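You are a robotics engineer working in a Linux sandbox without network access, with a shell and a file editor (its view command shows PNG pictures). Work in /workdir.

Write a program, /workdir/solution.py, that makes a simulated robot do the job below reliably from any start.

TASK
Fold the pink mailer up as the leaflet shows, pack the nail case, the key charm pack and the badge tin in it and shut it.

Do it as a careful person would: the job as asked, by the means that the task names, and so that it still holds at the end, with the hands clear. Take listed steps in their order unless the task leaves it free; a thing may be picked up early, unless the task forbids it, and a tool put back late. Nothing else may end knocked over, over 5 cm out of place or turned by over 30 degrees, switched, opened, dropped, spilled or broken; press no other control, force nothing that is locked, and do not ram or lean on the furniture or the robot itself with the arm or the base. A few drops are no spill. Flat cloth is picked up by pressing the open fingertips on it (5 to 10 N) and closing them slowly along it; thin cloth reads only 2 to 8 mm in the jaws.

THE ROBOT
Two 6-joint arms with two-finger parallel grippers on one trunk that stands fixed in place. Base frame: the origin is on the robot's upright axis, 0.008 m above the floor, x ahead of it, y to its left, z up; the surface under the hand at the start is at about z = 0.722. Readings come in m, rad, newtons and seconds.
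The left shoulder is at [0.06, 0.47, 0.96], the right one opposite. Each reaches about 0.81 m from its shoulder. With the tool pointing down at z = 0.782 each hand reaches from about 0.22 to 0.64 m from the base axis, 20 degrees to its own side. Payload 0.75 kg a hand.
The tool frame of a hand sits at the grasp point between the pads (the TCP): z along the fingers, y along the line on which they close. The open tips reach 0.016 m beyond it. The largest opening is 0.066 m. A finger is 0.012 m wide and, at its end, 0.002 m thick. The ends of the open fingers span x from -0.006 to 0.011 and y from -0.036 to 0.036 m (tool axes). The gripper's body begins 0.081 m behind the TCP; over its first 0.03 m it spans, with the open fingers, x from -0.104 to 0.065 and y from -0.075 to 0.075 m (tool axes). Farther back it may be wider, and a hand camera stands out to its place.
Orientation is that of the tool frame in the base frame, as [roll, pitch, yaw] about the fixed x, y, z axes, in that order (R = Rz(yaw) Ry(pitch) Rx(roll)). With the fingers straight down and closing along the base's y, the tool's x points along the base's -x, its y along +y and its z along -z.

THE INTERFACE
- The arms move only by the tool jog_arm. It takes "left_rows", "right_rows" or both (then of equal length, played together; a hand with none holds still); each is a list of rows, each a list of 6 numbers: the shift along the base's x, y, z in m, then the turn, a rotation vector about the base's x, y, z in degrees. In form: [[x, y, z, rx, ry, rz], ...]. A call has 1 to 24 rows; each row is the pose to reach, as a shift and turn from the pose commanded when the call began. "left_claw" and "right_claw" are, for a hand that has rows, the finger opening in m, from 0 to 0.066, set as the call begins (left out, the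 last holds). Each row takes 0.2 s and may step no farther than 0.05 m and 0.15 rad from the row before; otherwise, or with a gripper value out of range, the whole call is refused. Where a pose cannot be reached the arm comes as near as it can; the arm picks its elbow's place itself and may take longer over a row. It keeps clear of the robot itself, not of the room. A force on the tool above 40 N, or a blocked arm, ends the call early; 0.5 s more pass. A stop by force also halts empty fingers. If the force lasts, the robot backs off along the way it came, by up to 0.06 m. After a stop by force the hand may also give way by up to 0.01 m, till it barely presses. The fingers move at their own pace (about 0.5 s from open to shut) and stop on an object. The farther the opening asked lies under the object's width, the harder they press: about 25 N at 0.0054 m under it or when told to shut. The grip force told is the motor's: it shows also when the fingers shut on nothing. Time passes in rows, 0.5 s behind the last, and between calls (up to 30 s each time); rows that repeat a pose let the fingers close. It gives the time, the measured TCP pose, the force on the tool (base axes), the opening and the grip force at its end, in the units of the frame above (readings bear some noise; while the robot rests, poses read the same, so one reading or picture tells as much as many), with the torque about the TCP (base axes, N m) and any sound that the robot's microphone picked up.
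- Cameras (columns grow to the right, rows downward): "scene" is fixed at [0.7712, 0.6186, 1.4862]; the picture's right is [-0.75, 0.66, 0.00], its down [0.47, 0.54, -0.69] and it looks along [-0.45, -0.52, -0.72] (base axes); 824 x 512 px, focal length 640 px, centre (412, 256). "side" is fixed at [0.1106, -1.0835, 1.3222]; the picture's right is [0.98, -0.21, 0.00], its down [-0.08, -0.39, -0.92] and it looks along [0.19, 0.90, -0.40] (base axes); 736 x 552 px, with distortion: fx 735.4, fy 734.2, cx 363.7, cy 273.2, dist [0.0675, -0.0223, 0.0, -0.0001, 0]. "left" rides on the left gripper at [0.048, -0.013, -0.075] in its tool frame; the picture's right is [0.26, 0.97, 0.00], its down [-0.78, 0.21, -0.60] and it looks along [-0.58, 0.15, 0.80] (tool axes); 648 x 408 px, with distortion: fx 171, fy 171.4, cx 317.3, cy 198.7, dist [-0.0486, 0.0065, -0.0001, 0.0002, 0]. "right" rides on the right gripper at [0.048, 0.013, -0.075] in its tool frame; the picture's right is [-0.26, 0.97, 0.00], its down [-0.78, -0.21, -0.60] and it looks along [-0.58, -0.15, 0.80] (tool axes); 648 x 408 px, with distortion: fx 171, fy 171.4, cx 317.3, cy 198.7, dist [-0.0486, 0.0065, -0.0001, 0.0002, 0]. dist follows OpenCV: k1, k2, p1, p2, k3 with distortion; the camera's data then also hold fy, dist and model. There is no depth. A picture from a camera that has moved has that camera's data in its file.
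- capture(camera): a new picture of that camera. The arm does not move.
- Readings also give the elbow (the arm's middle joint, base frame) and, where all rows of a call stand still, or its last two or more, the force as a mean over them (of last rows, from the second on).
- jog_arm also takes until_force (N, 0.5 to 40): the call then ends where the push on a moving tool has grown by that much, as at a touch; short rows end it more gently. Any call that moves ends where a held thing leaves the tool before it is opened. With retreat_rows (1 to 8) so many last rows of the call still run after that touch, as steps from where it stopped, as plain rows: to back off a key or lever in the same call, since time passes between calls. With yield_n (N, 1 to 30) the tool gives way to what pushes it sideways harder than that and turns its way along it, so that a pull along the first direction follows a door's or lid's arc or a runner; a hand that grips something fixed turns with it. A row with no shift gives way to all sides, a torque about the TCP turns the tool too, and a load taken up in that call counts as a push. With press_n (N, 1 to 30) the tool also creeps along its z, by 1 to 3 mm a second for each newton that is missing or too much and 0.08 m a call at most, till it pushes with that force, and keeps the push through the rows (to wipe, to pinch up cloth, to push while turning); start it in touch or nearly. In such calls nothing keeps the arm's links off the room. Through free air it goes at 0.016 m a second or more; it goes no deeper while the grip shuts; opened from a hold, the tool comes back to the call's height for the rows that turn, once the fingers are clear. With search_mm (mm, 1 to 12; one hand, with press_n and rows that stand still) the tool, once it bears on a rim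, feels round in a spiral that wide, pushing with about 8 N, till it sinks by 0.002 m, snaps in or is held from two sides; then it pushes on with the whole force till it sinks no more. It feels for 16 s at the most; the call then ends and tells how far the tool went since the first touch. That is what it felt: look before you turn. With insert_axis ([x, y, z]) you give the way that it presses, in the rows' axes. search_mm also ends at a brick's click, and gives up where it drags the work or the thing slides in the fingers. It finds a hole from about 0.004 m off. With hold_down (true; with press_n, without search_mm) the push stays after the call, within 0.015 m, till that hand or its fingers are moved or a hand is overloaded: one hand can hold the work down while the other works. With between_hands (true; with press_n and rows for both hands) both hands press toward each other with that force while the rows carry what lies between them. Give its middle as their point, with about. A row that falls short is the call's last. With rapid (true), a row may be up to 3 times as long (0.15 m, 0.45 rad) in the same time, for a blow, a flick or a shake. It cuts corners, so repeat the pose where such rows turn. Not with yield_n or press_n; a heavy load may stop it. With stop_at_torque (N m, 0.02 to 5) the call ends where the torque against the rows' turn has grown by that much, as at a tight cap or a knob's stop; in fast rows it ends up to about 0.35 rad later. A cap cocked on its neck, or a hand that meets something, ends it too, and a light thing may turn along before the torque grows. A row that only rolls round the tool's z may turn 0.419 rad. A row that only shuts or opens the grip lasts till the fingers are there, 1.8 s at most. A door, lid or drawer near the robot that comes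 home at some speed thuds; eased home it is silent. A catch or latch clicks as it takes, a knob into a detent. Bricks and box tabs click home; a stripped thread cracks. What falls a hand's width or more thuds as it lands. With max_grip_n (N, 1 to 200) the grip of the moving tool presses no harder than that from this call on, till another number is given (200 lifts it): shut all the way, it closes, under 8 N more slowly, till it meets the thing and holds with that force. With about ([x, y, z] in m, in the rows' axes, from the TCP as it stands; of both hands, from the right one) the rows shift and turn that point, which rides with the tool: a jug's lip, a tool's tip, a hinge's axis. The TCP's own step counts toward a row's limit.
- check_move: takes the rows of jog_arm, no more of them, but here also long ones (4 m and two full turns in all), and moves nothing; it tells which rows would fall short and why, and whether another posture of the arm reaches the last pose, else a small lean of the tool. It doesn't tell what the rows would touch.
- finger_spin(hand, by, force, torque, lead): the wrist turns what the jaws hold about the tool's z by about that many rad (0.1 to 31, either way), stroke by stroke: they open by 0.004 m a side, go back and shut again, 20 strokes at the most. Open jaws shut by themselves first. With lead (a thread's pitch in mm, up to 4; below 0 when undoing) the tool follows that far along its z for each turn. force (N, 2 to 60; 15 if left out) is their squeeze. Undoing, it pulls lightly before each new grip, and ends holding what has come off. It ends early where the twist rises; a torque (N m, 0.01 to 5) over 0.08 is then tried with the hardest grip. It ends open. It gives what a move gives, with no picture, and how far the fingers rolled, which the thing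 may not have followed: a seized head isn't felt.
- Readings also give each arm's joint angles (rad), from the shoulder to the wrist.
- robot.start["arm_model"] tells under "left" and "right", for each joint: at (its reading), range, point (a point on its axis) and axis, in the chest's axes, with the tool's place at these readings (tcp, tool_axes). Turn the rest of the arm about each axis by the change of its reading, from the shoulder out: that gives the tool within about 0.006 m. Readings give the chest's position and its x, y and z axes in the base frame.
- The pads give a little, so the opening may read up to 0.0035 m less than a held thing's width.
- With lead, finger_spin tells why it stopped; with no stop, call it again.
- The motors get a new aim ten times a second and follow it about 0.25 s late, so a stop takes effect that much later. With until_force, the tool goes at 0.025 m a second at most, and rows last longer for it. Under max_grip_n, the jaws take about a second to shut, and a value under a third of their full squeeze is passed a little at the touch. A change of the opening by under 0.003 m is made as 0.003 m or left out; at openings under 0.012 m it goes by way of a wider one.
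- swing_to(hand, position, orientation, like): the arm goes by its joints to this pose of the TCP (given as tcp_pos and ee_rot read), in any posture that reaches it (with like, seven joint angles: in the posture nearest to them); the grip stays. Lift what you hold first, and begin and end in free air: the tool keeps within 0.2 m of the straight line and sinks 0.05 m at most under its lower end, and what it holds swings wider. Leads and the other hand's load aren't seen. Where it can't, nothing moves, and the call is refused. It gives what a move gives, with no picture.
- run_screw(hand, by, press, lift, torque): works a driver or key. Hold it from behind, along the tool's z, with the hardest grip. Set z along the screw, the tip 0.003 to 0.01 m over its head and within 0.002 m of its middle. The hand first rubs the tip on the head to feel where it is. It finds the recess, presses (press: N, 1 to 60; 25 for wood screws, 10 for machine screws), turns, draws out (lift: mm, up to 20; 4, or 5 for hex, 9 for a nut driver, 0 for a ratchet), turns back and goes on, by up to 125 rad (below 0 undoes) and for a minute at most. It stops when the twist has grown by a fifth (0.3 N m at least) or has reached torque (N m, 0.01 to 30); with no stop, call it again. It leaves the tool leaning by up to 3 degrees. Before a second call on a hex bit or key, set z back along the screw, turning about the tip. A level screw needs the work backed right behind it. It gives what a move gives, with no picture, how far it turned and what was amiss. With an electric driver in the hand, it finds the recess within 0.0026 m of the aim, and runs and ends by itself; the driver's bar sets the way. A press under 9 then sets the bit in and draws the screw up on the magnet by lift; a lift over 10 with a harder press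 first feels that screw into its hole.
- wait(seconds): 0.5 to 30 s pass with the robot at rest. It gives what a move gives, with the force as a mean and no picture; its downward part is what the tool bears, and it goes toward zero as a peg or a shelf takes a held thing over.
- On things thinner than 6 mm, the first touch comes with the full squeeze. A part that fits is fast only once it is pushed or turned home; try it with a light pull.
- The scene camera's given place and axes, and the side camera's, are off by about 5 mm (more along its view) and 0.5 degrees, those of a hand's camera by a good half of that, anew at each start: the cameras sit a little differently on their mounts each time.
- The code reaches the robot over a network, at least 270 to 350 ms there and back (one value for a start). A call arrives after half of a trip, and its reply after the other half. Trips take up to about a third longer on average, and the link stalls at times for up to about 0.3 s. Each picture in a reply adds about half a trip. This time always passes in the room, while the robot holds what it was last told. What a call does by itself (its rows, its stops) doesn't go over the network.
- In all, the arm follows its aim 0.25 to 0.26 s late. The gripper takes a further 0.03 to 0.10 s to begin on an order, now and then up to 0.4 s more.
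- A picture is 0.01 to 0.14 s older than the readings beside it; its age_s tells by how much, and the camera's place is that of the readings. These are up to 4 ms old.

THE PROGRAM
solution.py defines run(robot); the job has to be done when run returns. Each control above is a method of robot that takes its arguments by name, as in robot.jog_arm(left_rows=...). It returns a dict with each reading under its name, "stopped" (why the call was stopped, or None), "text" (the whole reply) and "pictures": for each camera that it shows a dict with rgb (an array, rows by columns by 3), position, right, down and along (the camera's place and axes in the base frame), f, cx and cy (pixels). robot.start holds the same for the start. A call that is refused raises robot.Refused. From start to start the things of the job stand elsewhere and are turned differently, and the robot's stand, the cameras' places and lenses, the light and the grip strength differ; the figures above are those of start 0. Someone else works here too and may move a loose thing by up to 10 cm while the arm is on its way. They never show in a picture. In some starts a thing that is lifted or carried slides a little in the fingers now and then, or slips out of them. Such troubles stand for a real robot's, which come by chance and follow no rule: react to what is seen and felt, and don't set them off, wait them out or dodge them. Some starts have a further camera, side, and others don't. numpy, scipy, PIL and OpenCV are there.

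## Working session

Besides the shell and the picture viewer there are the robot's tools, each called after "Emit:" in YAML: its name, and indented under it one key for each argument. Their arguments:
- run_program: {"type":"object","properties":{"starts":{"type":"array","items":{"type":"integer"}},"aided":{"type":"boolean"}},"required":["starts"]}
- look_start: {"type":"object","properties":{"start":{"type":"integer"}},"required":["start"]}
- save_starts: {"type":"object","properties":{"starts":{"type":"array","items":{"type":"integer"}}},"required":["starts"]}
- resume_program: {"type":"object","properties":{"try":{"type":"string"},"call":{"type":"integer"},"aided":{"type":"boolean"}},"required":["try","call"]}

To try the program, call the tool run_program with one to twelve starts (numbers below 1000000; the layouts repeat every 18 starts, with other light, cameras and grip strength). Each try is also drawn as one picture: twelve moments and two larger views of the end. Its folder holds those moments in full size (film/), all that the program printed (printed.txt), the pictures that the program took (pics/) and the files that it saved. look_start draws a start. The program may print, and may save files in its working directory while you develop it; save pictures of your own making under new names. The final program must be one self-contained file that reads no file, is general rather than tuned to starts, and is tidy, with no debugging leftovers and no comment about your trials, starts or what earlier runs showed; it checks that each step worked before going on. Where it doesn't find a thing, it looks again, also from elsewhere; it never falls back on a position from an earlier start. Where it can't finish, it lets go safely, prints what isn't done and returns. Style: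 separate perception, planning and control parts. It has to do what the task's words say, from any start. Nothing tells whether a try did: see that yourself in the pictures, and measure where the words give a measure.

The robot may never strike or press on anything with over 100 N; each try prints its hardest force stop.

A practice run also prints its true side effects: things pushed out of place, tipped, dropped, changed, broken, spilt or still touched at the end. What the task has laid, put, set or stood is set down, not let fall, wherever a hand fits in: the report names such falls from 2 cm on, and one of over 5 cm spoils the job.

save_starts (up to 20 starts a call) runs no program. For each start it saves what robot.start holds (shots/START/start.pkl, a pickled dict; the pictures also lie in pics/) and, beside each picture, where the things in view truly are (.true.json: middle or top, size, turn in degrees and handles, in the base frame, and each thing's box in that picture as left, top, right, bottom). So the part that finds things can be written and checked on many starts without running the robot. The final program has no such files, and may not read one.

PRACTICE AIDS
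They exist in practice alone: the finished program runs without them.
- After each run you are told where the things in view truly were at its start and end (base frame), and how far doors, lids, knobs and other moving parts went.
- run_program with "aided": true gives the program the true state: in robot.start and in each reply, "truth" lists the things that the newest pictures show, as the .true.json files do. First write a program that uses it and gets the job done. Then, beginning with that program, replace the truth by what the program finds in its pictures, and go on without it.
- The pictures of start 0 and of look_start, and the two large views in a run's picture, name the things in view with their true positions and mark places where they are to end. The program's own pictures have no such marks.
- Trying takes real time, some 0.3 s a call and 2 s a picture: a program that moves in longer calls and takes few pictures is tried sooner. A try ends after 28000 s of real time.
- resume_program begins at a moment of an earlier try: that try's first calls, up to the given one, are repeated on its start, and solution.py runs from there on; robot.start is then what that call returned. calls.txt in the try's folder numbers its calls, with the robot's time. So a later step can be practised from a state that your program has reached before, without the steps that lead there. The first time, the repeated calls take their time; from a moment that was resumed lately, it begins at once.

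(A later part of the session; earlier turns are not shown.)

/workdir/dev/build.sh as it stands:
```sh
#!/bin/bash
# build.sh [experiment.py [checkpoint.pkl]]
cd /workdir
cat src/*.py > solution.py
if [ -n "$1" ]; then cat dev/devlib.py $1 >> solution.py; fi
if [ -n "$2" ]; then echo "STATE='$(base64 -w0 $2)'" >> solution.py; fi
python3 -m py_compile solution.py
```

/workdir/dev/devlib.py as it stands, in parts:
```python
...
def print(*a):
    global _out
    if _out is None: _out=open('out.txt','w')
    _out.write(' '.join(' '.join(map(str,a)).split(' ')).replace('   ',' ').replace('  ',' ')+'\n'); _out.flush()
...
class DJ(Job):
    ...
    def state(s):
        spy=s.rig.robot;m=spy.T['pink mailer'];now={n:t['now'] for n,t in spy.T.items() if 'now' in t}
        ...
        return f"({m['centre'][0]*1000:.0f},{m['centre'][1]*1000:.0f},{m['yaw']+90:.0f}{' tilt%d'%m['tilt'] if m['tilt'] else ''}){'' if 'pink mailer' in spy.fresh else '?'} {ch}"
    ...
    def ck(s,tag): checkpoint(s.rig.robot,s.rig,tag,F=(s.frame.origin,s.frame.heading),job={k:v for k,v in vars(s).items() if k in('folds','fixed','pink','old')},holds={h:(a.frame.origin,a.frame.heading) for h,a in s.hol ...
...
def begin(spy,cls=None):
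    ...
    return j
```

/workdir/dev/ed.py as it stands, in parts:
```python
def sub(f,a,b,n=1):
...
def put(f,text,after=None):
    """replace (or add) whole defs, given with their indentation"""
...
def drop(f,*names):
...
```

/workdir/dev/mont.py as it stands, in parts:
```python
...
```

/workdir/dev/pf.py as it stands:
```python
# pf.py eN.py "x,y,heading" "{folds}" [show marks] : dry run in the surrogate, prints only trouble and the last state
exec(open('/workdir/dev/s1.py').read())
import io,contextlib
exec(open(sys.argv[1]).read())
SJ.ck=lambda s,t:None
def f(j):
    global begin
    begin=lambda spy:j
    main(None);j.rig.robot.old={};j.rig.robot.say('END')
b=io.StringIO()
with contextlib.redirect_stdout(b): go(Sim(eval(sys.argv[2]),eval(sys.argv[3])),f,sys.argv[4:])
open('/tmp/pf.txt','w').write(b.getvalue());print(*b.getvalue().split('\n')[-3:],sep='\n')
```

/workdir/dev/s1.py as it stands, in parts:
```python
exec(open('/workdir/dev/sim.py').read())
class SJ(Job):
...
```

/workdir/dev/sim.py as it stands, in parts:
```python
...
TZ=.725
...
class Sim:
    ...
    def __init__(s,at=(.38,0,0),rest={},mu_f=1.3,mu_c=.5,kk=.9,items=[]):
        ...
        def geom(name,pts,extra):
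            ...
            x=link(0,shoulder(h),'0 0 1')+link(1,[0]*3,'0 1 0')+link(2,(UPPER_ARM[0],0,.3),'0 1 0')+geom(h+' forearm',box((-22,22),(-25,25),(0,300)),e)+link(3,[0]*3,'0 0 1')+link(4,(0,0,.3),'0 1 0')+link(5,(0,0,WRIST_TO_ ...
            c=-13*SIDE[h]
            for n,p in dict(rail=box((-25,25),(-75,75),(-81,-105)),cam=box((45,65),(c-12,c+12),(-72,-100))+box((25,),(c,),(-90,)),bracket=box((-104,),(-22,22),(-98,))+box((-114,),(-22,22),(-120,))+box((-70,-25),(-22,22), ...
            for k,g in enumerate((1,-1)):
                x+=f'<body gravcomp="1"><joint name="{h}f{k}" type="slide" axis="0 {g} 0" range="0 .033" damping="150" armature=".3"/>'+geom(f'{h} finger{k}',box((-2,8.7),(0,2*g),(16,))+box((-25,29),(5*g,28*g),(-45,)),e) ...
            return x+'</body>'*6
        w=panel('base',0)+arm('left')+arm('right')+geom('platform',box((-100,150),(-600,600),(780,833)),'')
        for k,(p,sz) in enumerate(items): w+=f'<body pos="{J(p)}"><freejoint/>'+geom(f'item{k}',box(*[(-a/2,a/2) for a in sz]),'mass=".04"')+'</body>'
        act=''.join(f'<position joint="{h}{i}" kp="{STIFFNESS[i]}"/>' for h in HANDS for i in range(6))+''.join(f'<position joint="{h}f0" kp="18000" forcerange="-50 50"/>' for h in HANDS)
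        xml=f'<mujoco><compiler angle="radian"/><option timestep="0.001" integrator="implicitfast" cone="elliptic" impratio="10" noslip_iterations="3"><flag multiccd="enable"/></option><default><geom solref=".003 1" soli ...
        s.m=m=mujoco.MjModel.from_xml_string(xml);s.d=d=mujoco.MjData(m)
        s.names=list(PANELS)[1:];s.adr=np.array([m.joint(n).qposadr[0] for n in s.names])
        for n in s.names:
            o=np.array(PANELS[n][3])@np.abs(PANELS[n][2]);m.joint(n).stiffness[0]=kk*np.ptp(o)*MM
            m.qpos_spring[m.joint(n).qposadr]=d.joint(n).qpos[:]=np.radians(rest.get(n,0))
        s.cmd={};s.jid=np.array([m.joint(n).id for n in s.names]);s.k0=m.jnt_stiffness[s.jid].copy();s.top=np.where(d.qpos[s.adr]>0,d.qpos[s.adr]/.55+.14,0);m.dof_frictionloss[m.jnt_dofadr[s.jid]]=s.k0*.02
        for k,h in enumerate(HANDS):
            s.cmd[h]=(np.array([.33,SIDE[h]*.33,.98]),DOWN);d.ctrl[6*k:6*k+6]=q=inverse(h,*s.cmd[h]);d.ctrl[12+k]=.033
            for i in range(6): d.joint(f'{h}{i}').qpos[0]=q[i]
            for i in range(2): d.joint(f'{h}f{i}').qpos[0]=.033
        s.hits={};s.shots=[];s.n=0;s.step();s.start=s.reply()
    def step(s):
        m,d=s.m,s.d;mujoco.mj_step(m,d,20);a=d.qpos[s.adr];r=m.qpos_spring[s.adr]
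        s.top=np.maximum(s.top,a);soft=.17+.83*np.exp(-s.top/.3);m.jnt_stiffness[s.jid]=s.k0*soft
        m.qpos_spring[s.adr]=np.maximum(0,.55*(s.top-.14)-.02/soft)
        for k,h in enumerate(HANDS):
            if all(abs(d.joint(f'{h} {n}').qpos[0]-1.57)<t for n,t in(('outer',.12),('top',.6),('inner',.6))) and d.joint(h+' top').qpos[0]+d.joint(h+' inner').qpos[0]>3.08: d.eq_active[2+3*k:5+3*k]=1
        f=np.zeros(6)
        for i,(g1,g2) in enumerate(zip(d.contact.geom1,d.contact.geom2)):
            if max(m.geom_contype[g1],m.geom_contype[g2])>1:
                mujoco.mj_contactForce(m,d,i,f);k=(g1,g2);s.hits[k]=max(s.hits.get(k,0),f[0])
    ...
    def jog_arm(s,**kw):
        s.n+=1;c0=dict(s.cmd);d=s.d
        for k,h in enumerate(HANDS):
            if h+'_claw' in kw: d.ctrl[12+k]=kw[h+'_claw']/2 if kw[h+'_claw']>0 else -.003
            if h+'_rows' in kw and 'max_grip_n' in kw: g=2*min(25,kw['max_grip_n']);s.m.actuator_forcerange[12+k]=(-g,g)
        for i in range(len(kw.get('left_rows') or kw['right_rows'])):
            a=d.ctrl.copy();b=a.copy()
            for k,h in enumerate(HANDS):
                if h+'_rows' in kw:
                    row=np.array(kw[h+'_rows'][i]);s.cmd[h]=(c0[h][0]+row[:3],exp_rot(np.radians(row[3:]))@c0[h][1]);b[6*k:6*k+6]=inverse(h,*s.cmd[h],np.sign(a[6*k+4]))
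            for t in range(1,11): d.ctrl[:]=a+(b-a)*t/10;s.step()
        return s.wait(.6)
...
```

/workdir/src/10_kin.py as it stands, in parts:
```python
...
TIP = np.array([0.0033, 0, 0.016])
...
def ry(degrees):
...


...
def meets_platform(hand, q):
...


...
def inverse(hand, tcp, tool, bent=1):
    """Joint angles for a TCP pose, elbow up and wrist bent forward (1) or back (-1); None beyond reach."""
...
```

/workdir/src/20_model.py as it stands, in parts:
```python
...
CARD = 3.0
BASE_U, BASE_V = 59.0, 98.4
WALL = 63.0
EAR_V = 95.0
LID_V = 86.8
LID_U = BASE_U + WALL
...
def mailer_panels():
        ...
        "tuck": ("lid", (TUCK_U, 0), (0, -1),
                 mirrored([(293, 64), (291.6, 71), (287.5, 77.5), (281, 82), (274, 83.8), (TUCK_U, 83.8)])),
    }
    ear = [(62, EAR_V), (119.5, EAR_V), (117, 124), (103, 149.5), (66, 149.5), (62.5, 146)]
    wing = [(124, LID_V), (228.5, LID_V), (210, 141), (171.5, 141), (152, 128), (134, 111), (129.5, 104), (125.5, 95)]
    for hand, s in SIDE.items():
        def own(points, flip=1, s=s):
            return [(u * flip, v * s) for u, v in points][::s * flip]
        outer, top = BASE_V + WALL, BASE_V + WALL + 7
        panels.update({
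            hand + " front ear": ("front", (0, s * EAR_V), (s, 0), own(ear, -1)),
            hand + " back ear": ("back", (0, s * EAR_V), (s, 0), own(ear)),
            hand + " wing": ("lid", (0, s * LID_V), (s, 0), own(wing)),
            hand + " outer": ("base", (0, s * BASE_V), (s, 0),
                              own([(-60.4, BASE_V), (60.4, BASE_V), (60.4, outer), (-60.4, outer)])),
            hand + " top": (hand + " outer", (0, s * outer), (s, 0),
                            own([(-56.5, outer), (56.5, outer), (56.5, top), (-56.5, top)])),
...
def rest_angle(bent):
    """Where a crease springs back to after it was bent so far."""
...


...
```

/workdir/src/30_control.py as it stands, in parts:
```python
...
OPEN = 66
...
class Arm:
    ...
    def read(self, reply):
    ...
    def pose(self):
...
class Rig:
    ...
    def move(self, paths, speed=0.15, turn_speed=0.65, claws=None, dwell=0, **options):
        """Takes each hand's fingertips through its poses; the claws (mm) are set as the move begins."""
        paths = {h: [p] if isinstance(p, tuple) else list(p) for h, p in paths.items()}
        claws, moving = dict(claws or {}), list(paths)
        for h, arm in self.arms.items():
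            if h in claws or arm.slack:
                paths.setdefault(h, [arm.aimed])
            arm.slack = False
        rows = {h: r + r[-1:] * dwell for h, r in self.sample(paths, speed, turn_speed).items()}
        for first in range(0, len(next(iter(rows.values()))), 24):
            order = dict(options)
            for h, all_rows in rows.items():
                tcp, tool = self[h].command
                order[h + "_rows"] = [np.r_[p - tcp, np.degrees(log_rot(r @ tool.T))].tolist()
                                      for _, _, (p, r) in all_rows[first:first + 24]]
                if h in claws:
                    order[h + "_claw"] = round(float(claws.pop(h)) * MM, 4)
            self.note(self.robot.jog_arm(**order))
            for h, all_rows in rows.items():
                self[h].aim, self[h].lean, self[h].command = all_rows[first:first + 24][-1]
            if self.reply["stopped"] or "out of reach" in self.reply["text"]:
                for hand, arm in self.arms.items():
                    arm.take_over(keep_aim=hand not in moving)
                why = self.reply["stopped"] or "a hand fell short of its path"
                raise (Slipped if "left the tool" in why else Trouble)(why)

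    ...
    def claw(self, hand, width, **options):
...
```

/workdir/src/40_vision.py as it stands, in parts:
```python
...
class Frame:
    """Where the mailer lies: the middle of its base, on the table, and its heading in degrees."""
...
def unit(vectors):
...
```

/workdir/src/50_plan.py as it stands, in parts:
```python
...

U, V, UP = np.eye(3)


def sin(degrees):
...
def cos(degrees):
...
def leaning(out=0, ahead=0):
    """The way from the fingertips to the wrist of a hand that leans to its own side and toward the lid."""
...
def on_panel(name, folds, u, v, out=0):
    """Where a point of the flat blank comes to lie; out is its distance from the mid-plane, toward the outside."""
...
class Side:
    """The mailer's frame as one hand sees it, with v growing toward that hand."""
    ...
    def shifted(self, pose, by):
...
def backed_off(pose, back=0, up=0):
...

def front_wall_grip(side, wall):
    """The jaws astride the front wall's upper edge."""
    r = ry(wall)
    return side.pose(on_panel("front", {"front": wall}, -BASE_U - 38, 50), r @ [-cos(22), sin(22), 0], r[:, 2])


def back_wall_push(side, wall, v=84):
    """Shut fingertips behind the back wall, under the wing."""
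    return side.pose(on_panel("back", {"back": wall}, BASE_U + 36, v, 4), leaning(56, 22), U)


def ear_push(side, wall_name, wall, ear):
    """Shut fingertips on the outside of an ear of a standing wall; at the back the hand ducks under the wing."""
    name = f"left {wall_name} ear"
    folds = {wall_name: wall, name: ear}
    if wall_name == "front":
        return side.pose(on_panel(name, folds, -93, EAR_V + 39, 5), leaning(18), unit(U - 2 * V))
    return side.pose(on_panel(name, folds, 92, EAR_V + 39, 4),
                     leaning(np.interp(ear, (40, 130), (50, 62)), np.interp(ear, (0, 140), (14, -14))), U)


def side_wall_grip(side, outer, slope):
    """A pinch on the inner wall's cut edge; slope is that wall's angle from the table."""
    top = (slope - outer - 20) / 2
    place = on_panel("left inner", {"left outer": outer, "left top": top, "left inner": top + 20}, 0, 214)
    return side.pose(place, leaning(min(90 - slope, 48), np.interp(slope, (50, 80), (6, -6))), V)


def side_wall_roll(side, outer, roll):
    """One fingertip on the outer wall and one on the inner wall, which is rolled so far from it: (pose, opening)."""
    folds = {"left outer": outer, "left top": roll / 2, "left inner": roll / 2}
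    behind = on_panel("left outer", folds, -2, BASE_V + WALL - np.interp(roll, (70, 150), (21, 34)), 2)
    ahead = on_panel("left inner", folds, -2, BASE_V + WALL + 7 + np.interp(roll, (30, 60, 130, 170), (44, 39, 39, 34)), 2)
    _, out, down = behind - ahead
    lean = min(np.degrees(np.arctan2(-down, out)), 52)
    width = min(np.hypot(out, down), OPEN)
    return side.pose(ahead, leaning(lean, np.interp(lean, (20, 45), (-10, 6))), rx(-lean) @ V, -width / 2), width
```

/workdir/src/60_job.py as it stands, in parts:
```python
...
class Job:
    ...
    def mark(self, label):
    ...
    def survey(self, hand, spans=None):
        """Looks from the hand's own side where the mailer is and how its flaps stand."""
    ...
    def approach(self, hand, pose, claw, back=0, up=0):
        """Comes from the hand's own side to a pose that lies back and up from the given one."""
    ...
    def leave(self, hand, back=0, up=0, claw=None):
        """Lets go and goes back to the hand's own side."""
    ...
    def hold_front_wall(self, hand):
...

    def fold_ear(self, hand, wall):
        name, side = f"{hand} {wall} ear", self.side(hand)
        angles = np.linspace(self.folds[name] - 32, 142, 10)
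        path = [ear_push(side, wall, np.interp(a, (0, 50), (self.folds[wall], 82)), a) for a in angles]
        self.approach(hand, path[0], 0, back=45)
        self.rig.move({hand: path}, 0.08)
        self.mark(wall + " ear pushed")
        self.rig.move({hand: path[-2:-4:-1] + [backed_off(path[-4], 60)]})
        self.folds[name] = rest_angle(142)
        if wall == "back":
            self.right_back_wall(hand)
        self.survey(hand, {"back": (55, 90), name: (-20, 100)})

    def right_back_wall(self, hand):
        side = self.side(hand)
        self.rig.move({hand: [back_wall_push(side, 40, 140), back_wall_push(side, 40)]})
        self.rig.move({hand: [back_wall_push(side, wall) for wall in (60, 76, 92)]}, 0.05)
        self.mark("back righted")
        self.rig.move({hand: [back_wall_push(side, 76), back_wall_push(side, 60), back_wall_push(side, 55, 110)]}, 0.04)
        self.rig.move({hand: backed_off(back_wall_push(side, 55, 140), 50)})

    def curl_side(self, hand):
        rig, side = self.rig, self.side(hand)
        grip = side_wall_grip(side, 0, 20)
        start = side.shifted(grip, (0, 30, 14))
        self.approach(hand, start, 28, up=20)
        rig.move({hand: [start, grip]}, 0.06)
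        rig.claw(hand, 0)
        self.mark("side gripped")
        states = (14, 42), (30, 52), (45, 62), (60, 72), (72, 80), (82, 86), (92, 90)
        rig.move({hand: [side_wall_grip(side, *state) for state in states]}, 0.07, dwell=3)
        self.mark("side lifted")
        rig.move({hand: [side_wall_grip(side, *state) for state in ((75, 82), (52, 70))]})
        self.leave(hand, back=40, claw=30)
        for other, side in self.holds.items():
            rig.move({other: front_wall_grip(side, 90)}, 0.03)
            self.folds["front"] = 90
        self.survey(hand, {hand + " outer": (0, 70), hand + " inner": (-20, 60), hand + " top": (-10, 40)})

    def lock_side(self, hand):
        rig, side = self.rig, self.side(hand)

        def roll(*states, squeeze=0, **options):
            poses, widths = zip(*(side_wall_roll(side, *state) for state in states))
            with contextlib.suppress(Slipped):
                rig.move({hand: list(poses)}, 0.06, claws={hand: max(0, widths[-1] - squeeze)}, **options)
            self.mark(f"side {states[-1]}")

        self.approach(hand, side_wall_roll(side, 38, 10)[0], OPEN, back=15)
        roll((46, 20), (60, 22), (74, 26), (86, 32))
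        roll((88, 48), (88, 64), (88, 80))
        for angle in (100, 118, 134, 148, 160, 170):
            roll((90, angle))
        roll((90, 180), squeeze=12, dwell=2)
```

```bash
cd /workdir && cat > /tmp/p.py <<'E'
exec(open('dev/ed.py').read())
sub('dev/sim.py','soft=.17+.83*','soft=.4+.6*')
sub('dev/sim.py','=s.k0*.02','=s.k0*.035');sub('dev/sim.py','-.02/soft','-.035/soft')
put('50','''
def ear_push(side, wall_name, wall, ear):
    """A fingertip on the outside of an ear of a standing wall; at the back the hand ducks under the wing."""
    name = f"left {wall_name} ear"
    folds = {wall_name: wall, name: ear}
    if wall_name == "front":
        return side.pose(on_panel(name, folds, -93, EAR_V + 39, 5), leaning(18), unit(U - 2 * V))
    return side.pose(on_panel(name, folds, 90, EAR_V + 37, 4),
                     leaning(np.interp(ear, (0, 90), (56, 63)), np.interp(ear, (0, 100), (14, 2))), U, -23)


def back_ear_pinch(side, wall, width):
    """One fingertip behind the back wall and the other one on its ear, which is folded toward it."""
    place = on_panel("back", {"back": wall}, 90, EAR_V - 25, CARD / 2)
    return side.pose(place, leaning(63, 4), U, width / 2)
''')
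put('60','''
    def fold_ear(self, hand, wall):
        name, side = f"{hand} {wall} ear", self.side(hand)
        angles = np.linspace(self.folds[name] - 32, 142 if wall == "front" else 105, 9)
        path = [ear_push(side, wall, np.interp(a, (0, 50), (self.folds[wall], 82)), a) for a in angles]
        self.approach(hand, path[0], 0 if wall == "front" else 46, back=45)
        self.rig.move({hand: path}, 0.08)
        self.mark(wall + " ear pushed")
        if wall == "back":
            for width, angle in ((32, 82), (19, 84), (8, 88)):
                self.rig.move({hand: back_ear_pinch(side, angle, width)}, 0.06, claws={hand: width})
            self.mark("ear pinched")
            for width, angle in ((20, 88), (36, 88)):
                self.rig.move({hand: back_ear_pinch(side, angle, width)}, 0.06, claws={hand: width})
            self.rig.move({hand: [back_ear_pinch(side, 88, 44), backed_off(back_ear_pinch(side, 88, 44), 100)]},
                          0.08, claws={hand: 48})
        else:
            self.rig.move({hand: path[-2:-4:-1] + [backed_off(path[-3], 60)]})
        self.folds[name] = rest_angle(142 if wall == "front" else 168)
        self.survey(hand, {"back": (55, 90), name: (-20, 100)})
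''')
drop('60','right_back_wall')
E
python3 /tmp/p.py; cat > /tmp/e.py <<'E'
def main(spy):
    j=begin(spy)
    j.hold_front_wall('left'); j.survey('right'); j.ck('held')
    for w in('front','back'): j.fold_ear('right',w)
    j.curl_side('right'); j.ck('curl')
    j.lock_side('right'); j.ck('lock')
E
python3 dev/pf.py /tmp/e.py .41,0,0 "{'front':75,'back':84,'right inner':17,'left inner':17}" "ear pinched" "side (90, 180)"; cat /tmp/pf.txt | cut -c1-220
```

```text
side (90, 180) el[-4  4 -8] er[3 1 5] t76 (446,11,-1) tilt0 front=32 lid=-5 rt=51 ri=129 | Router/Rf1:30 Rinner/Rf0:32 front/Lf1:3 Rtop/Rf0:10
END t76 (446,11,-1) tilt0 front=32 back=69 lid=-5 lbe=-2 lw=-2 lt=-2 li=9 rfe=90 rbe=90 rw=-2 ro=90 rt=51 ri=129 |

front held t10 (411,-1,1) tilt1 front=78 back=75 li=15 ro=-2 rt=-2 ri=13 | front/Lf0:26 front/Lf1:22
front ear pushed el[-2 -2  0] t21 (412,-2,1) tilt0 back=73 lfe=2 rfe=143 ro=0 ri=9 | front/Lf0:27 front/Lf1:22 Rfront ear/Rf1:2
back ear pushed t32 (412,-1,1) tilt0 back=86 lfe=-1 lbe=1 lw=1 lt=-1 li=12 rfe=73 rbe=110 rw=-2 ri=10 | front/Lf0:25 front/Lf1:20 Rfront ear/Rf1:1 Rback ear/Rf0:1
ear pinched t34 (412,-1,2) tilt0 rbe=170 | front/Lf0:15 front/Lf1:14 Rback ear/Rf0:4 back/Rf1:7
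side gripped er[ 1 -1  5] t48 (414,-0,2) tilt0 back=67 li=11 rbe=89 ro=-2 rt=0 ri=29 | front/Lf0:23 front/Lf1:21 Rback ear/Rf0:2 back/Rf1:3 Rwing/Rf1:0 Rinner/Rf0:27 Rinner/Rf1:23
side lifted el[-4  5 -9] er[ 8 -1 11] t52 (452,1,2) tilt14 front=39 back=79 lid=1 lbe=-1 lw=-1 rfe=87 ro=86 rt=25 ri=-17 | front/Lf0:25 front/Lf1:29 Rinner/Rf0:26 Rinner/Rf1:31 tuck/Rbracket:7
side (86, 32) el[-3  4 -9] t68 (439,9,-1) tilt0 front=36 back=67 lid=-1 rfe=73 ro=71 rt=37 ri=23 | front/Lf1:2 tuck/Rbracket:2 Rinner/Rf0:22 Rinner/Rf1:27
side (88, 80) el[-3  5 -9] t69 (441,11,0) tilt0 back=70 rfe=87 ro=86 rt=48 ri=33 | front/Lf1:2 Router/Rf1:7 Rinner/Rf0:1
side (90, 100) el[-3  5 -9] t71 (440,11,0) tilt0 rfe=92 rbe=93 ro=89 rt=55 ri=44 | front/Lf1:1 Router/Rf1:3 Rinner/Rf0:1
side (90, 118) el[-4  5 -9] t72 (440,14,1) tilt0 ri=65 | Router/Rf1:5 Rinner/Rf0:3 front/Lf1:1
side (90, 134) el[ -4   5 -10] er[1 1 2] t72 (440,14,1) tilt0 rfe=89 rbe=89 ro=88 rt=51 ri=84 | Rinner/Rf0:2 Router/Rf1:2 front/Lf1:1
side (90, 148) el[ -4   5 -10] er[1 2 4] t73 (441,12,1) tilt0 rt=48 ri=97 | Router/Rf1:4 Rinner/Rf0:2 front/Lf1:2
side (90, 160) el[ -4   5 -10] er[1 2 4] t74 (440,12,1) tilt0 rt=46 ri=109 | Router/Rf1:8 Rinner/Rf0:5
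side (90, 170) el[ -4   5 -10] er[1 2 4] t75 (440,11,1) tilt0 rt=49 ri=115 | Router/Rf1:10 Rinner/Rf0:7
side (90, 180) el[-4  4 -8] er[3 1 5] t76 (446,11,-1) tilt0 front=32 lid=-5 rt=51 ri=129 | Router/Rf1:30 Rinner/Rf0:32 front/Lf1:3 Rtop/Rf0:10
END t76 (446,11,-1) tilt0 front=32 back=69 lid=-5 lbe=-2 lw=-2 lt=-2 li=9 rfe=90 rbe=90 rw=-2 ro=90 rt=51 ri=129 |
```

```bash
cd /workdir && cat > /tmp/k.py <<'E'
exec(open('/workdir/dev/pre.py').read())
F=Frame((.41,0,.728),0);s=Side(F,'left')
for jaw,n in((V,'V'),(-V,'-V')):
  for ah in ((-24,) if n=='V' else (-5,5)):
    for out in (0,10,20,30):
        r=[]
        for pl in((0,170,85),(0,85,55),(0,95,28)):
            p,R=s.pose(np.array(pl,float),leaning(out,ah),jaw);r.append(np.degrees(inverse('left',p-R@TIP,R))[3:].round())
        print(n,ah,out,*r)
for out in(15,22,30):
    p,R=s.pose(np.array((-59,65,38.)),leaning(out),-U);print('hold',np.degrees(inverse('left',p-R@TIP,R)).round())
E
python3 /tmp/k.py
```

```text
V -24 0 [ 31.  36. -72.] [ 30.  43. -76.] [ 32.  38. -79.]
V -24 10 [ 26.  24. -65.] [ 28.  29. -73.] [ 32.  25. -78.]
V -24 20 [ 10.  11. -47.] [ 26.  15. -69.] [ 35.  11. -78.]
V -24 30 [-92.   7.  59.] [-33.   1.  -8.] [-161.    4.  121.]
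-V -5 0 [  4.  52. 135.] [  5.  58. 128.] [  5.  53. 128.]
-V -5 10 [ -7.  43. 146.] [ -4.  45. 137.] [ -5.  41. 138.]
-V -5 20 [-24.  35. 164.] [-19.  35. 152.] [-22.  31. 156.]
-V -5 30 [ -46.   32. -172.] [-43.  28. 177.] [ -50.   26. -175.]
-V 5 0 [ -4.  64. 142.] [ -4.  69. 135.] [ -4.  64. 136.]
-V 5 10 [-13.  55. 151.] [-13.  58. 143.] [-13.  53. 145.]
-V 5 20 [-26.  49. 164.] [-25.  49. 154.] [-27.  45. 158.]
-V 5 30 [-42.  46. 180.] [-41.  43. 170.] [-45.  40. 176.]
hold [ -50.   36.   95.  -15.   39. -129.]
hold [ -48.   34.  100.  -28.   32. -116.]
hold [-45.  34. 105. -49.  28. -94.]
```

```bash
cd /workdir && cat > /tmp/p.py <<'E'
exec(open('dev/ed.py').read())
put('50','''
def front_wall_grip(side, wall):
    """The jaws astride the front wall's upper edge."""
    r = ry(wall)
    return side.pose(on_panel("front", {"front": wall}, -BASE_U - 36, 58), r @ [-cos(20), sin(20), 0], -r[:, 2])


def side_folds(outer, top, inner):
    return {"left outer": outer, "left top": top, "left inner": inner}


def side_wall_grip(side, outer, slope):
    """A pinch on the inner wall's cut edge; slope is that wall's angle from the table."""
    top = (slope - outer - 20) / 3
    place = on_panel("left inner", side_folds(outer, top, 2 * top + 20), -4, INNER_V + 46)
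    return side.pose(place, leaning(min(90 - slope, 48), np.interp(slope, (50, 80), (6, -4))), V)


def side_wall_push(side, angles, depth, finger, lean):
    """One fingertip on the inner wall, so far from its crease; the hand leans to the front to stay clear of the lid."""
    place = on_panel("left inner", side_folds(*angles), -6, INNER_V + depth, 2.5)
    return side.pose(place, leaning(lean, -23), V, finger)
''')
drop('50','side_wall_roll')
sub('20','LID_V = 86.8','INNER_V = BASE_V + WALL + 7\nLID_V = 86.8')
sub('20','outer, top = BASE_V + WALL, BASE_V + WALL + 7','outer, top = BASE_V + WALL, INNER_V')
put('60','''
    def curl_side(self, hand):
        rig, side = self.rig, self.side(hand)
        grip = side_wall_grip(side, 0, 20)
        start = side.shifted(grip, (0, 30, 14))
        self.approach(hand, start, 28, up=20)
        rig.move({hand: [start, grip]}, 0.06)
        rig.claw(hand, 0)
        self.mark("side gripped")
        states = (14, 42), (30, 52), (45, 62), (60, 70), (72, 76), (84, 80)
        rig.move({hand: [side_wall_grip(side, *state) for state in states]}, 0.07)
        self.mark("side lifted")
        rig.move({h: front_wall_grip(held, 90) for h, held in self.holds.items()}, 0.03, claws={hand: 30})
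        self.folds["front"] = 90

        def press(*states, **options):
            rig.move({hand: [side_wall_push(side, state[:3], state[3], 30, 10) for state in states]}, 0.06, **options)
            self.mark(f"side {states[-1]}")

        press((80, 0, 15, 46), (84, 0, 15, 17), claws={hand: 60})
        press((90, 10, 15, 17), (90, 40, 15, 17), (90, 65, 15, 17))
        press((90, 90, 20, 17), dwell=2)
        press((90, 60, 17, 20), (75, 45, 17, 35), (60, 42, 17, 45), (42, 40, 17, 50))
        rig.move({hand: backed_off(rig[hand].aimed, 40)})
        self.survey(hand, {hand + " outer": (0, 70), hand + " top": (-10, 60), hand + " inner": (-20, 60)})

    def lock_side(self, hand):
        rig, side = self.rig, self.side(hand)

        def push(angles, width):
            roll = angles[1] + angles[2]
            return side_wall_push(side, angles, np.interp(roll, (120, 170), (42, 36)), -width / 2,
                                  np.interp(roll, (100, 150), (15, 2)))

        def roll(*states, width=OPEN, claw=None, **options):
            with contextlib.suppress(Slipped):
                rig.move({hand: [push(state, width) for state in states]}, 0.06,
                         claws={hand: width if claw is None else claw}, **options)
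            self.mark(f"side {states[-1]}")

        self.approach(hand, push((30, 40, 15), OPEN), OPEN)
        roll((45, 45, 17), (65, 48, 18), (82, 52, 20), (89, 62, 24), (90, 78, 32))
        for top, inner in ((84, 44), (88, 58), (90, 70), (90, 80)):
            roll((90, top, inner), width=10.5 + 38 * sin(top + inner))
        roll((90, 90, 90), width=10, claw=0, dwell=2)
''')
E
python3 /tmp/p.py
python3 dev/pf.py /tmp/e.py .41,0,0 "{'front':75,'back':92,'right inner':17,'left inner':17}" "ear pinched" "side (90, 90, 20, 17)" "side (90, 78, 32)" "side (90, 90, 90)" >/dev/null; cat /tmp/pf.txt | cut -c1-220
```

```text
front held el[-2 -1  0] t9 (411,-2,1) tilt1 front=78 back=92 li=15 ro=-2 rt=-2 ri=13 | front/Lf0:22 front/Lf1:26
front ear pushed el[-2 -2  0] t20 (411,-3,1) tilt0 back=87 rfe=143 ro=0 ri=9 | front/Lf0:22 front/Lf1:24 Rfront ear/Rf1:2
back ear pushed t30 (412,-2,1) tilt0 back=92 lfe=-2 lbe=1 lw=1 lt=-1 li=12 rfe=74 rbe=111 rw=-2 ri=11 | front/Lf0:21 front/Lf1:23 Rfront ear/Rf1:1 Rback ear/Rf0:1
ear pinched t33 (413,-2,1) tilt0 back=89 lt=0 rbe=170 | front/Lf0:21 front/Lf1:22 Rback ear/Rf0:5 back/Rf1:7
side gripped er[0 0 5] t47 (415,1,2) tilt0 back=90 lt=-1 li=11 rbe=90 rt=-0 ri=30 | front/Lf0:24 front/Lf1:27 Rback ear/Rf0:2 back/Rf1:2 Rinner/Rf0:28 Rinner/Rf1:23
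side lifted el[10 -2 18] er[ 7  0 10] t50 (435,-3,8) tilt12 front=90 back=87 lid=3 lbe=-0 lo=2 li=9 rfe=90 ro=90 rt=-4 ri=-5 | front/Lf0:25 front/Lf1:27 Rinner/Rf0:29 Rinner/Rf1:30
side (84, 0, 15, 17) el[17  2 16] t54 (439,-1,7) tilt0 front=88 back=83 lid=-1 lo=0 rfe=84 ro=45 rt=51 ri=49 | front/Lf0:26 front/Lf1:28 Rinner/Rf1:1
side (90, 65, 15, 17) el[18  2 16] t55 (439,-1,7) tilt0 rfe=86 ro=59 rt=60 ri=53 | front/Lf0:24 front/Lf1:29 Rinner/Rf1:1
side (90, 90, 20, 17) el[18  3 15] er[1 3 6] t56 (440,-0,7) tilt0 rbe=94 ro=62 rt=51 ri=67 | front/Lf0:24 front/Lf1:27 Rinner/Rf1:5
side (42, 40, 17, 50) el[17  2 15] t59 (439,-2,7) tilt0 back=79 rfe=69 rbe=90 ro=18 rt=27 ri=32 | front/Lf0:25 front/Lf1:27 Rinner/Rf1:4
side (90, 78, 32) el[15  1 14] t71 (435,-6,4) tilt0 back=82 rfe=83 ro=13 rt=70 ri=77 | front/Lf0:25 front/Lf1:29 Rinner/Rf1:3
side (90, 84, 44) el[16  3 14] t72 (435,-5,4) tilt0 rfe=92 rbe=92 ro=20 rt=75 ri=80 | front/Lf0:22 front/Lf1:27 Rinner/Rf1:3
side (90, 88, 58) el[16  2 14] t73 (436,-6,3) tilt0 back=85 rfe=89 rbe=90 ro=19 ri=84 | front/Lf0:13 front/Lf1:28 Rinner/Rf1:2
side (90, 90, 70) el[16  2 13] t74 (436,-6,3) tilt0 ro=14 ri=87 | front/Lf0:22 front/Lf1:27 Rinner/Rf1:2 Rfront ear/Rf1:1
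side (90, 90, 80) el[16  3 13] t75 (436,-6,3) tilt0 ro=13 | front/Lf0:22 front/Lf1:27 Rfront ear/Rf1:1 Rinner/Rf1:1
side (90, 90, 90) el[17  2 14] er[2 0 2] t76 (437,-7,4) tilt0 back=83 rfe=94 ro=16 rt=70 ri=81 | front/Lf0:23 front/Lf1:27 Rinner/Rf1:1 Rfront ear/Rf1:27 Rfront ear/Rf0:26
END t76 (437,-7,4) tilt0 front=84 back=83 tuck=2 lfe=-2 lbe=2 lw=2 lt=-2 li=8 rfe=94 rbe=90 rw=-2 ro=16 rt=70 ri=81 |
```

```bash
cd /workdir && cat > /tmp/p.py <<'E'
exec(open('dev/ed.py').read())
put('50','''
def ear_push(side, wall_name, wall, ear):
    """The leading fingertip on the outside of an ear of a standing wall; at the back the hand ducks under the wing."""
    name, end = f"left {wall_name} ear", ENDS[wall_name]
    place = on_panel(name, {wall_name: wall, name: ear}, 90 * end, EAR_V + 37, 4)
    leans = {"front": ((20, -6), (30, 4)), "back": ((56, 14), (63, 4))}[wall_name]
    return side.pose(place, leaning(*(np.interp(ear, (0, 100), pair) for pair in zip(*leans))), U, -23 * end)


def ear_pinch(side, wall_name, wall, width):
    """One fingertip on a wall's outside and the other one on its ear, which is folded toward it."""
    end = ENDS[wall_name]
    place = on_panel(wall_name, {wall_name: wall}, 90 * end, EAR_V - 25, CARD / 2)
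    return side.pose(place, leaning(63 if end > 0 else 30, 4), U, width / 2 * end)
''')
drop('50','back_ear_pinch','back_wall_push')
sub('50','U, V, UP = np.eye(3)\n','U, V, UP = np.eye(3)\nENDS = {"front": -1, "back": 1}\n')
put('60','''
    def fold_ear(self, hand, wall):
        """Pushes an ear in and pinches it against its wall, so that it stays square to it."""
        name, side = f"{hand} {wall} ear", self.side(hand)
        angles = np.linspace(self.folds[name] - 32, 105, 9)
        path = [ear_push(side, wall, np.interp(a, (0, 50), (self.folds[wall], 82)), a) for a in angles]
        self.approach(hand, path[0], 46, back=45)
        self.rig.move({hand: path}, 0.08)
        self.mark(wall + " ear pushed")
        upright = 87 if wall == "back" else self.folds[wall]
        for width, angle in ((32, upright - 6), (19, upright - 4), (8, upright), (22, upright)):
            self.rig.move({hand: ear_pinch(side, wall, angle, width)}, 0.06, claws={hand: width})
            if width == 8:
                self.mark("ear pinched")
        wide = ear_pinch(side, wall, upright, 42)
        self.rig.move({hand: [wide, backed_off(wide, 100 if wall == "back" else 55)]}, 0.08, claws={hand: 46})
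        self.folds[name] = rest_angle(168)
''')
E
python3 /tmp/p.py
python3 dev/pf.py /tmp/e.py .41,0,0 "{'front':75,'back':92,'right inner':17,'left inner':17}" "ear pinched" "side (90, 90, 20, 17)" "side (90, 78, 32)" "side (90, 90, 90)" >/dev/null; cat /tmp/pf.txt | cut -c1-220
```

```text
front held el[-2 -1  0] t9 (411,-2,1) tilt1 front=78 back=92 li=15 ro=-2 rt=-2 ri=13 | front/Lf0:22 front/Lf1:26
front ear pushed el[-3 -5  2] t19 (411,-5,1) tilt0 back=87 rfe=109 ro=-1 ri=9 | front/Lf0:21 front/Lf1:24 Rfront ear/Rf1:1
ear pinched el[ 0 -3  8] er[ 2 -2  0] t21 (414,-2,2) tilt0 front=81 back=77 lid=-2 li=13 rfe=179 | front/Lf0:26 front/Lf1:28 front/Rf0:8 Rfront ear/Rf1:4
back ear pushed el[ -1 -10   9] t31 (415,-10,1) tilt2 front=77 back=92 rfe=93 rbe=114 ro=-5 | front/Lf0:28 front/Lf1:27 Rfront ear/Rf1:7 front/Rf0:8 Rback ear/Rf0:4
ear pinched el[ 0 -8  7] t34 (415,-8,1) tilt1 back=96 lid=1 lt=1 rbe=172 rw=-2 ro=-2 ri=8 | front/Lf0:24 front/Lf1:29 Rback ear/Rf0:3 back/Rf1:6 Rwing/Rbracket:9 Rwing/Rroot0:1
side gripped el[-2 -9  7] t46 (414,-7,1) tilt0 back=92 tuck=-2 li=16 rfe=90 rbe=87 rw=2 | front/Lf0:24 front/Lf1:29 Rback ear/Rf0:1 back/Rf1:3 Rinner/Rf1:0
side lifted el[-2 -9  7] t50 (414,-7,1) tilt0 | front/Lf0:21 front/Lf1:26
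side (84, 0, 15, 17) el[-1 -9  7] t53 (412,-8,1) tilt0 front=86 | front/Lf0:19 front/Lf1:24
side (90, 65, 15, 17) el[-1 -9  8] t54 (410,-9,0) tilt0 | front/Lf0:19 front/Lf1:19
side (90, 90, 20, 17) el[-1 -9  8] t55 (409,-9,-0) tilt0 | front/Lf0:13 front/Lf1:13
side (42, 40, 17, 50) el[-1 -9  7] t58 (406,-10,-1) tilt0 front=91 | front/Lf0:13 front/Lf1:12
side (90, 78, 32) el[-1 -9  7] t71 (405,-10,-2) tilt0 lid=3 | front/Lf0:13 front/Lf1:13
side (90, 84, 44) el[ 0 -5  8] er[ 3 -2  1] t72 (412,-3,1) tilt0 front=91 back=80 lid=25 tuck=-7 lt=-0 li=14 | front/Lf0:27 front/Lf1:24 tuck/Rbracket:8
side (90, 88, 58) el[4 1 8] t73 (412,3,0) tilt0 front=92 back=70 lid=39 tuck=0 lt=-2 li=12 | front/Lf0:30 front/Lf1:24 tuck/Rbracket:6
side (90, 90, 70) el[4 1 8] t74 (413,2,-0) tilt0 back=85 lid=18 | front/Lf0:29 front/Lf1:24 tuck/Rbracket:4
side (90, 90, 80) el[-1 -7  8] t75 (413,-5,2) tilt0 front=86 lid=22 tuck=-3 | front/Lf0:27 front/Lf1:27 tuck/Rbracket:4
side (90, 90, 90) el[-2 -9 10] t76 (413,-7,2) tilt0 | front/Lf0:27 front/Lf1:24 tuck/Rbracket:3 Rfront ear/Rf0:22 Rfront ear/Rf1:17
END t76 (413,-7,2) tilt0 front=86 back=85 lid=22 tuck=-3 lfe=2 lbe=-2 li=13 rfe=86 rbe=86 rt=-2 ri=8 |
```

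```bash
cd /workdir && cat > dev/cl.py <<'E'
# geometric clearance of planned poses: clear(tag,{hand:(pose,width[,bent])},folds)
exec(open('/workdir/dev/sim.py').read())
sim=Sim((.41,0,0));F=Frame((.41,0,TZ),0);L=Side(F,'left');R=Side(F,'right')
def clear(tag,hands,folds,lim=10):
    m,d=sim.m,sim.d;d.qpos[:7]=[.41,0,TZ+.0015,1,0,0,0];out=[]
    for n in sim.names: d.joint(n).qpos[0]=np.radians(folds.get(n,0))
    for h,(p,w,*b) in hands.items():
        q=inverse(h,p[0]-p[1]@TIP,p[1],*b)
        if q is None: print(tag,h,'out of reach');return
        out.append(f'{h[0]}q{np.int32(np.degrees(q[2:]))}'.replace('  ',' ')+('PLAT' if meets_platform(h,q) else ''))
        for i in range(6): d.joint(f'{h}{i}').qpos[0]=q[i]
        for i in range(2): d.joint(f'{h}f{i}').qpos[0]=w/2000
    mujoco.mj_kinematics(m,d);nm=lambda g:m.geom(g).name.replace('left ','L').replace('right ','R').replace('finger','f')
    own={h:[g for g in range(m.ngeom) if m.geom_contype[g]==(2 if h=='left' else 4)] for h in hands};rest=[g for g in range(m.ngeom) if m.geom_contype[g]==1]
    for h in hands:
        for a in own[h]:
            for b in rest+(own.get('right',[]) if h=='left' else []):
                x=mujoco.mj_geomDistance(m,d,a,b,.05,None)*1000
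                if x<lim+(10 if b not in rest else 0): out.append(f'{nm(a)}/{nm(b)}:{x:.0f}')
    print(tag,*out)
def box_state(left=0,right=0,**k):
    f={'front':90,'back':90}
    for h,s in(('left',left),('right',right)):
        if s>=1: f.update({h+' front ear':90,h+' back ear':90})
        f.update({h+' outer':90,h+' top':90,h+' inner':90} if s==2 else {h+' inner':17})
    return {**f,**{a.replace('_',' '):b for a,b in k.items()}}
E
cat > /tmp/p.py <<'E'
exec(open('dev/ed.py').read())
put('50','''
def side_wall_press(side, angles, depth):
    """The outer fingertip of the open claw on the inner wall; the hand leans to the front, clear of the lid."""
    place = on_panel("left inner", side_folds(*angles), -4, INNER_V + depth, 2) + UP * 2
    return side.pose(place, leaning(10, -29), V, 30)


def side_wall_roll(side, angles, width):
    """The inner fingertip on the inner wall; the other one comes down behind the outer wall."""
    roll = angles[1] + angles[2]
    place = on_panel("left inner", side_folds(*angles), -4, INNER_V + np.interp(roll, (120, 170), (42, 36)), 2)
    return side.pose(place, leaning(np.interp(roll, (100, 150), (16, 2)), -12), -V, width / 2)
''')
drop('50','side_wall_push')
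sub('60','side_wall_push(side, state[:3], state[3], 30, 10)','side_wall_press(side, state[:3], state[3])')
put('60','''
    def lock_side(self, hand):
        rig, side = self.rig, self.side(hand)

        def roll(*states, width=OPEN, claw=None, **options):
            with contextlib.suppress(Slipped):
                rig.move({hand: [side_wall_roll(side, state, width) for state in states]}, 0.06,
                         claws={hand: width if claw is None else claw}, **options)
            self.mark(f"side {states[-1]}")

        self.approach(hand, side_wall_roll(side, (30, 40, 15), OPEN), OPEN)
        roll((45, 45, 17), (65, 48, 18), (82, 52, 20), (89, 62, 24), (90, 78, 32))
        for top, inner in ((84, 44), (88, 58), (90, 70), (90, 80)):
            roll((90, top, inner), width=10.5 + 38 * sin(top + inner))
        roll((90, 90, 90), width=10, claw=0, dwell=2)
''')
sub('dev/sim.py','forcerange="-50 50"','forcerange="-24 24"');sub('dev/sim.py',"g=2*min(25,","g=2*min(12,")
E
python3 /tmp/p.py
cat > /tmp/k.py <<'E'
exec(open('/workdir/dev/cl.py').read())
H={'right':(front_wall_grip(R,86),3)}
for w in('front','back'):
    n=f'left {w} ear'
    for a in(0,50,80,105): clear(f'{w} push {a}',{'left':(ear_push(L,w,82,a),46),**H},{**box_state(front=82,back=82),n:a})
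    clear(f'{w} pinch',{'left':(ear_pinch(L,w,87,8),8),**H},{**box_state(front=87,back=87),n:170})
for s in((84,80),(60,70)):
    t=(s[1]-s[0]-20)/3;clear(f'grip{s}',{'left':(side_wall_grip(L,*s),3),**H},{**box_state(1),**side_folds(s[0],t,2*t+20)})
for s in((84,0,15,17),(90,40,15,17),(90,90,20,17)): clear(f'press{s}',{'left':(side_wall_press(L,s[:3],s[3]),60),**H},{**box_state(1),**side_folds(*s[:3])})
for s in((45,45,17,66),(82,52,20,66),(89,62,24,66),(90,78,32,66),(90,84,44,40),(90,90,90,10)): clear(f'roll{s}',{'left':(side_wall_roll(L,s[:3],s[3]),s[3]),**H},{**box_state(1),**side_folds(*s[:3])})
E
python3 /tmp/k.py
```

```text
front push 0 lq[118 -28 17 66] rq[ 99 20 28 123] Lf0/Lfront ear:-6 Rf0/front:2 Rf1/front:-3 Rf1/Rfront ear:0
front push 50 lq[112 -42 26 83] rq[ 99 20 28 123] Lf0/Lfront ear:-7 Lroot0/Lfront ear:0 Rf0/front:2 Rf1/front:-3 Rf1/Rfront ear:0
front push 80 lq[107 -46 31 87] rq[ 99 20 28 123] Lf0/Lfront ear:-3 Rf0/front:2 Rf1/front:-3 Rf1/Rfront ear:0
front push 105 lq[103 -48 34 89] rq[ 99 20 28 123] Lf0/Lfront ear:-2 Lf1/front:4 Lf1/Lfront ear:5 Rf0/front:2 Rf1/front:-3 Rf1/Rfront ear:0
front pinch lq[101 -48 32 86] rq[ 99 20 28 123] Lf0/front:5 Lf0/Lfront ear:-0 Lf1/front:-1 Lf1/Lfront ear:-1 Rf0/front:-1 Rf0/Rfront ear:7 Rf1/front:1 Rf1/Rfront ear:8
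back push 0 lq[ 70 -64 68 114] rq[ 99 20 28 123] Lf1/Lback ear:-5 Rf0/front:2 Rf1/front:-3 Rf1/Rfront ear:0
back push 50 lq[ 85 -75 61 126] rq[ 99 20 28 123] Lcam/Linner:6 Lf1/Lback ear:-1 Rf0/front:2 Rf1/front:-3 Rf1/Rfront ear:0
back push 80 lq[ 89 -82 58 131] rq[ 99 20 28 123] Lcam/Linner:8 Lf0/back:9 Lf0/Lback ear:9 Lf1/back:0 Lf1/Lback ear:-0 Rf0/front:2 Rf1/front:-3 Rf1/Rfront ear:0
back push 105 lq[ 90 -87 56 134] rq[ 99 20 28 123] Lf0/back:7 Lf0/Lwing:9 Lf0/Lback ear:8 Lf1/Lback ear:0 Rf0/front:2 Rf1/front:-3 Rf1/Rfront ear:0
back pinch lq[ 85 -87 55 131] rq[ 99 20 28 123] Lrail/Lwing:9 Lbracket/Lwing:4 Lf0/back:-0 Lf0/lid:5 Lf0/Lwing:4 Lf0/Lback ear:3 Lroot0/Lwing:7 Lf1/back:5 Lf1/lid:8 Lf1/Lwing:7 Lf1/Lback ear:0 Lroot1/Lwing:8 Rf0/front:-1 Rf0/Rfront ear:7 Rf1/front:1 Rf1/Rfront ear:8
grip(84, 80) lq[ 89 -5 52 -40] rq[ 99 20 28 123] Lf0/Linner:-0 Lf1/Linner:-0 Rf0/front:-3 Rf0/Rfront ear:7 Rf1/front:2
grip(60, 70) lq[100 -22 44 -20] rq[ 99 20 28 123] Lf0/Linner:-0 Lf1/Linner:-0 Rf0/front:-3 Rf0/Rfront ear:7 Rf1/front:2
press(84, 0, 15, 17) lq[ 98 36 32 -81] rq[ 99 20 28 123] Lf0/Linner:0 Rf0/front:-3 Rf0/Rfront ear:7 Rf1/front:2
press(90, 40, 15, 17) lq[ 93 35 34 -81] rq[ 99 20 28 123] Lf0/Linner:-0 Rf0/front:-3 Rf0/Rfront ear:7 Rf1/front:2
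press(90, 90, 20, 17) lq[ 92 37 33 -84] rq[ 99 20 28 123] Lrail/Rcam:19 Lf0/Ltop:7 Lf0/Linner:-1 Lroot0/Louter:0 Rf0/front:-3 Rf0/Rfront ear:7 Rf1/front:2
roll(45, 45, 17, 66) lq[110 -9 28 149] rq[ 99 20 28 123] Lf0/Linner:-2 Rf0/front:-3 Rf0/Rfront ear:7 Rf1/front:2
roll(82, 52, 20, 66) lq[ 98 -3 32 138] rq[ 99 20 28 123] Lf0/Linner:-1 Rf0/front:-3 Rf0/Rfront ear:7 Rf1/front:2
roll(89, 62, 24, 66) lq[ 96 -3 31 136] rq[ 99 20 28 123] Lf0/Linner:-1 Rf0/front:-3 Rf0/Rfront ear:7 Rf1/front:2
roll(90, 78, 32, 66) lq[ 94  0 32 132] rq[ 99 20 28 123] Lf0/Ltop:0 Lf0/Linner:-1 Lf1/Louter:0 Lf1/Linner:0 Rf0/front:-3 Rf0/Rfront ear:7 Rf1/front:2
roll(90, 84, 44, 40) lq[ 89  6 38 125] rq[ 99 20 28 123] Lf0/Linner:-0 Lf1/Lfront ear:1 Lf1/Lback ear:2 Lf1/Louter:-2 Lf1/Ltop:5 Rf0/front:-3 Rf0/Rfront ear:7 Rf1/front:2
roll(90, 90, 90, 10) lq[ 88 11 42 121] rq[ 99 20 28 123] Lf0/Lfront ear:4 Lf0/Lback ear:5 Lf0/Louter:8 Lf0/Ltop:4 Lf0/Linner:1 Lf1/Lfront ear:3 Lf1/Lback ear:4 Lf1/Louter:-1 Lf1/Ltop:5 Lf1/Linner:6 Rf0/front:-3 Rf0/Rfront ear:7 Rf1/front:2
```

```bash
cd /workdir && cat > /tmp/p.py <<'E'
exec(open('dev/ed.py').read())
put('50','''
def side_wall_roll(side, angles):
    """The inner fingertip on the inner wall; the other one comes down behind the outer wall: (pose, opening)."""
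    roll = angles[1] + angles[2]
    place = on_panel("left inner", side_folds(*angles), -4, INNER_V + np.interp(roll, (120, 170), (42, 36)), 2)
    lean = np.interp(roll, (100, 150), (16, 2))
    width = OPEN if roll < 100 else (BASE_V + 2 - place[1]) / cos(lean)
    return side.pose(place, leaning(lean, -12), -V, width / 2), width
''')
sub('50','((20, -6), (30, 4))','((20, -14), (30, 4))');sub('50','EAR_V - 25, CARD','EAR_V - 23, CARD')
put('60','''
    def lock_side(self, hand):
        rig, side = self.rig, self.side(hand)

        def roll(*states, squeeze=0, **options):
            poses, widths = zip(*(side_wall_roll(side, state) for state in states))
            with contextlib.suppress(Slipped):
                rig.move({hand: list(poses)}, 0.06, claws={hand: max(0, widths[-1] - squeeze)}, **options)
            self.mark(f"side {states[-1]}")

        self.approach(hand, side_wall_roll(side, (30, 40, 15))[0], OPEN)
        roll((45, 45, 17), (65, 48, 18), (82, 52, 20), (89, 62, 24), (90, 70, 28))
        for top, inner in ((80, 34), (85, 46), (88, 58), (90, 70), (90, 80)):
            roll((90, top, inner))
        roll((90, 90, 90), squeeze=12, dwell=2)
''')
E
python3 /tmp/p.py
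cat > dev/e12.py <<'E'
def main(spy):
    j=begin(spy); j.leave('left',up=60)
    j.hold_front_wall('left'); j.survey('right'); j.ck('held')
    for w in('front','back'): j.fold_ear('right',w)
    j.survey('right',{'back':(55,90)})
    j.ck('ears')
    j.curl_side('right'); j.ck('curl')
    j.lock_side('right'); j.ck('lock')
    j.leave('right',up=60,claw=30);j.survey('right')
E
dev/build.sh dev/e12.py runs/025_start8/ck_held.pkl
```

```text
(no output)
```

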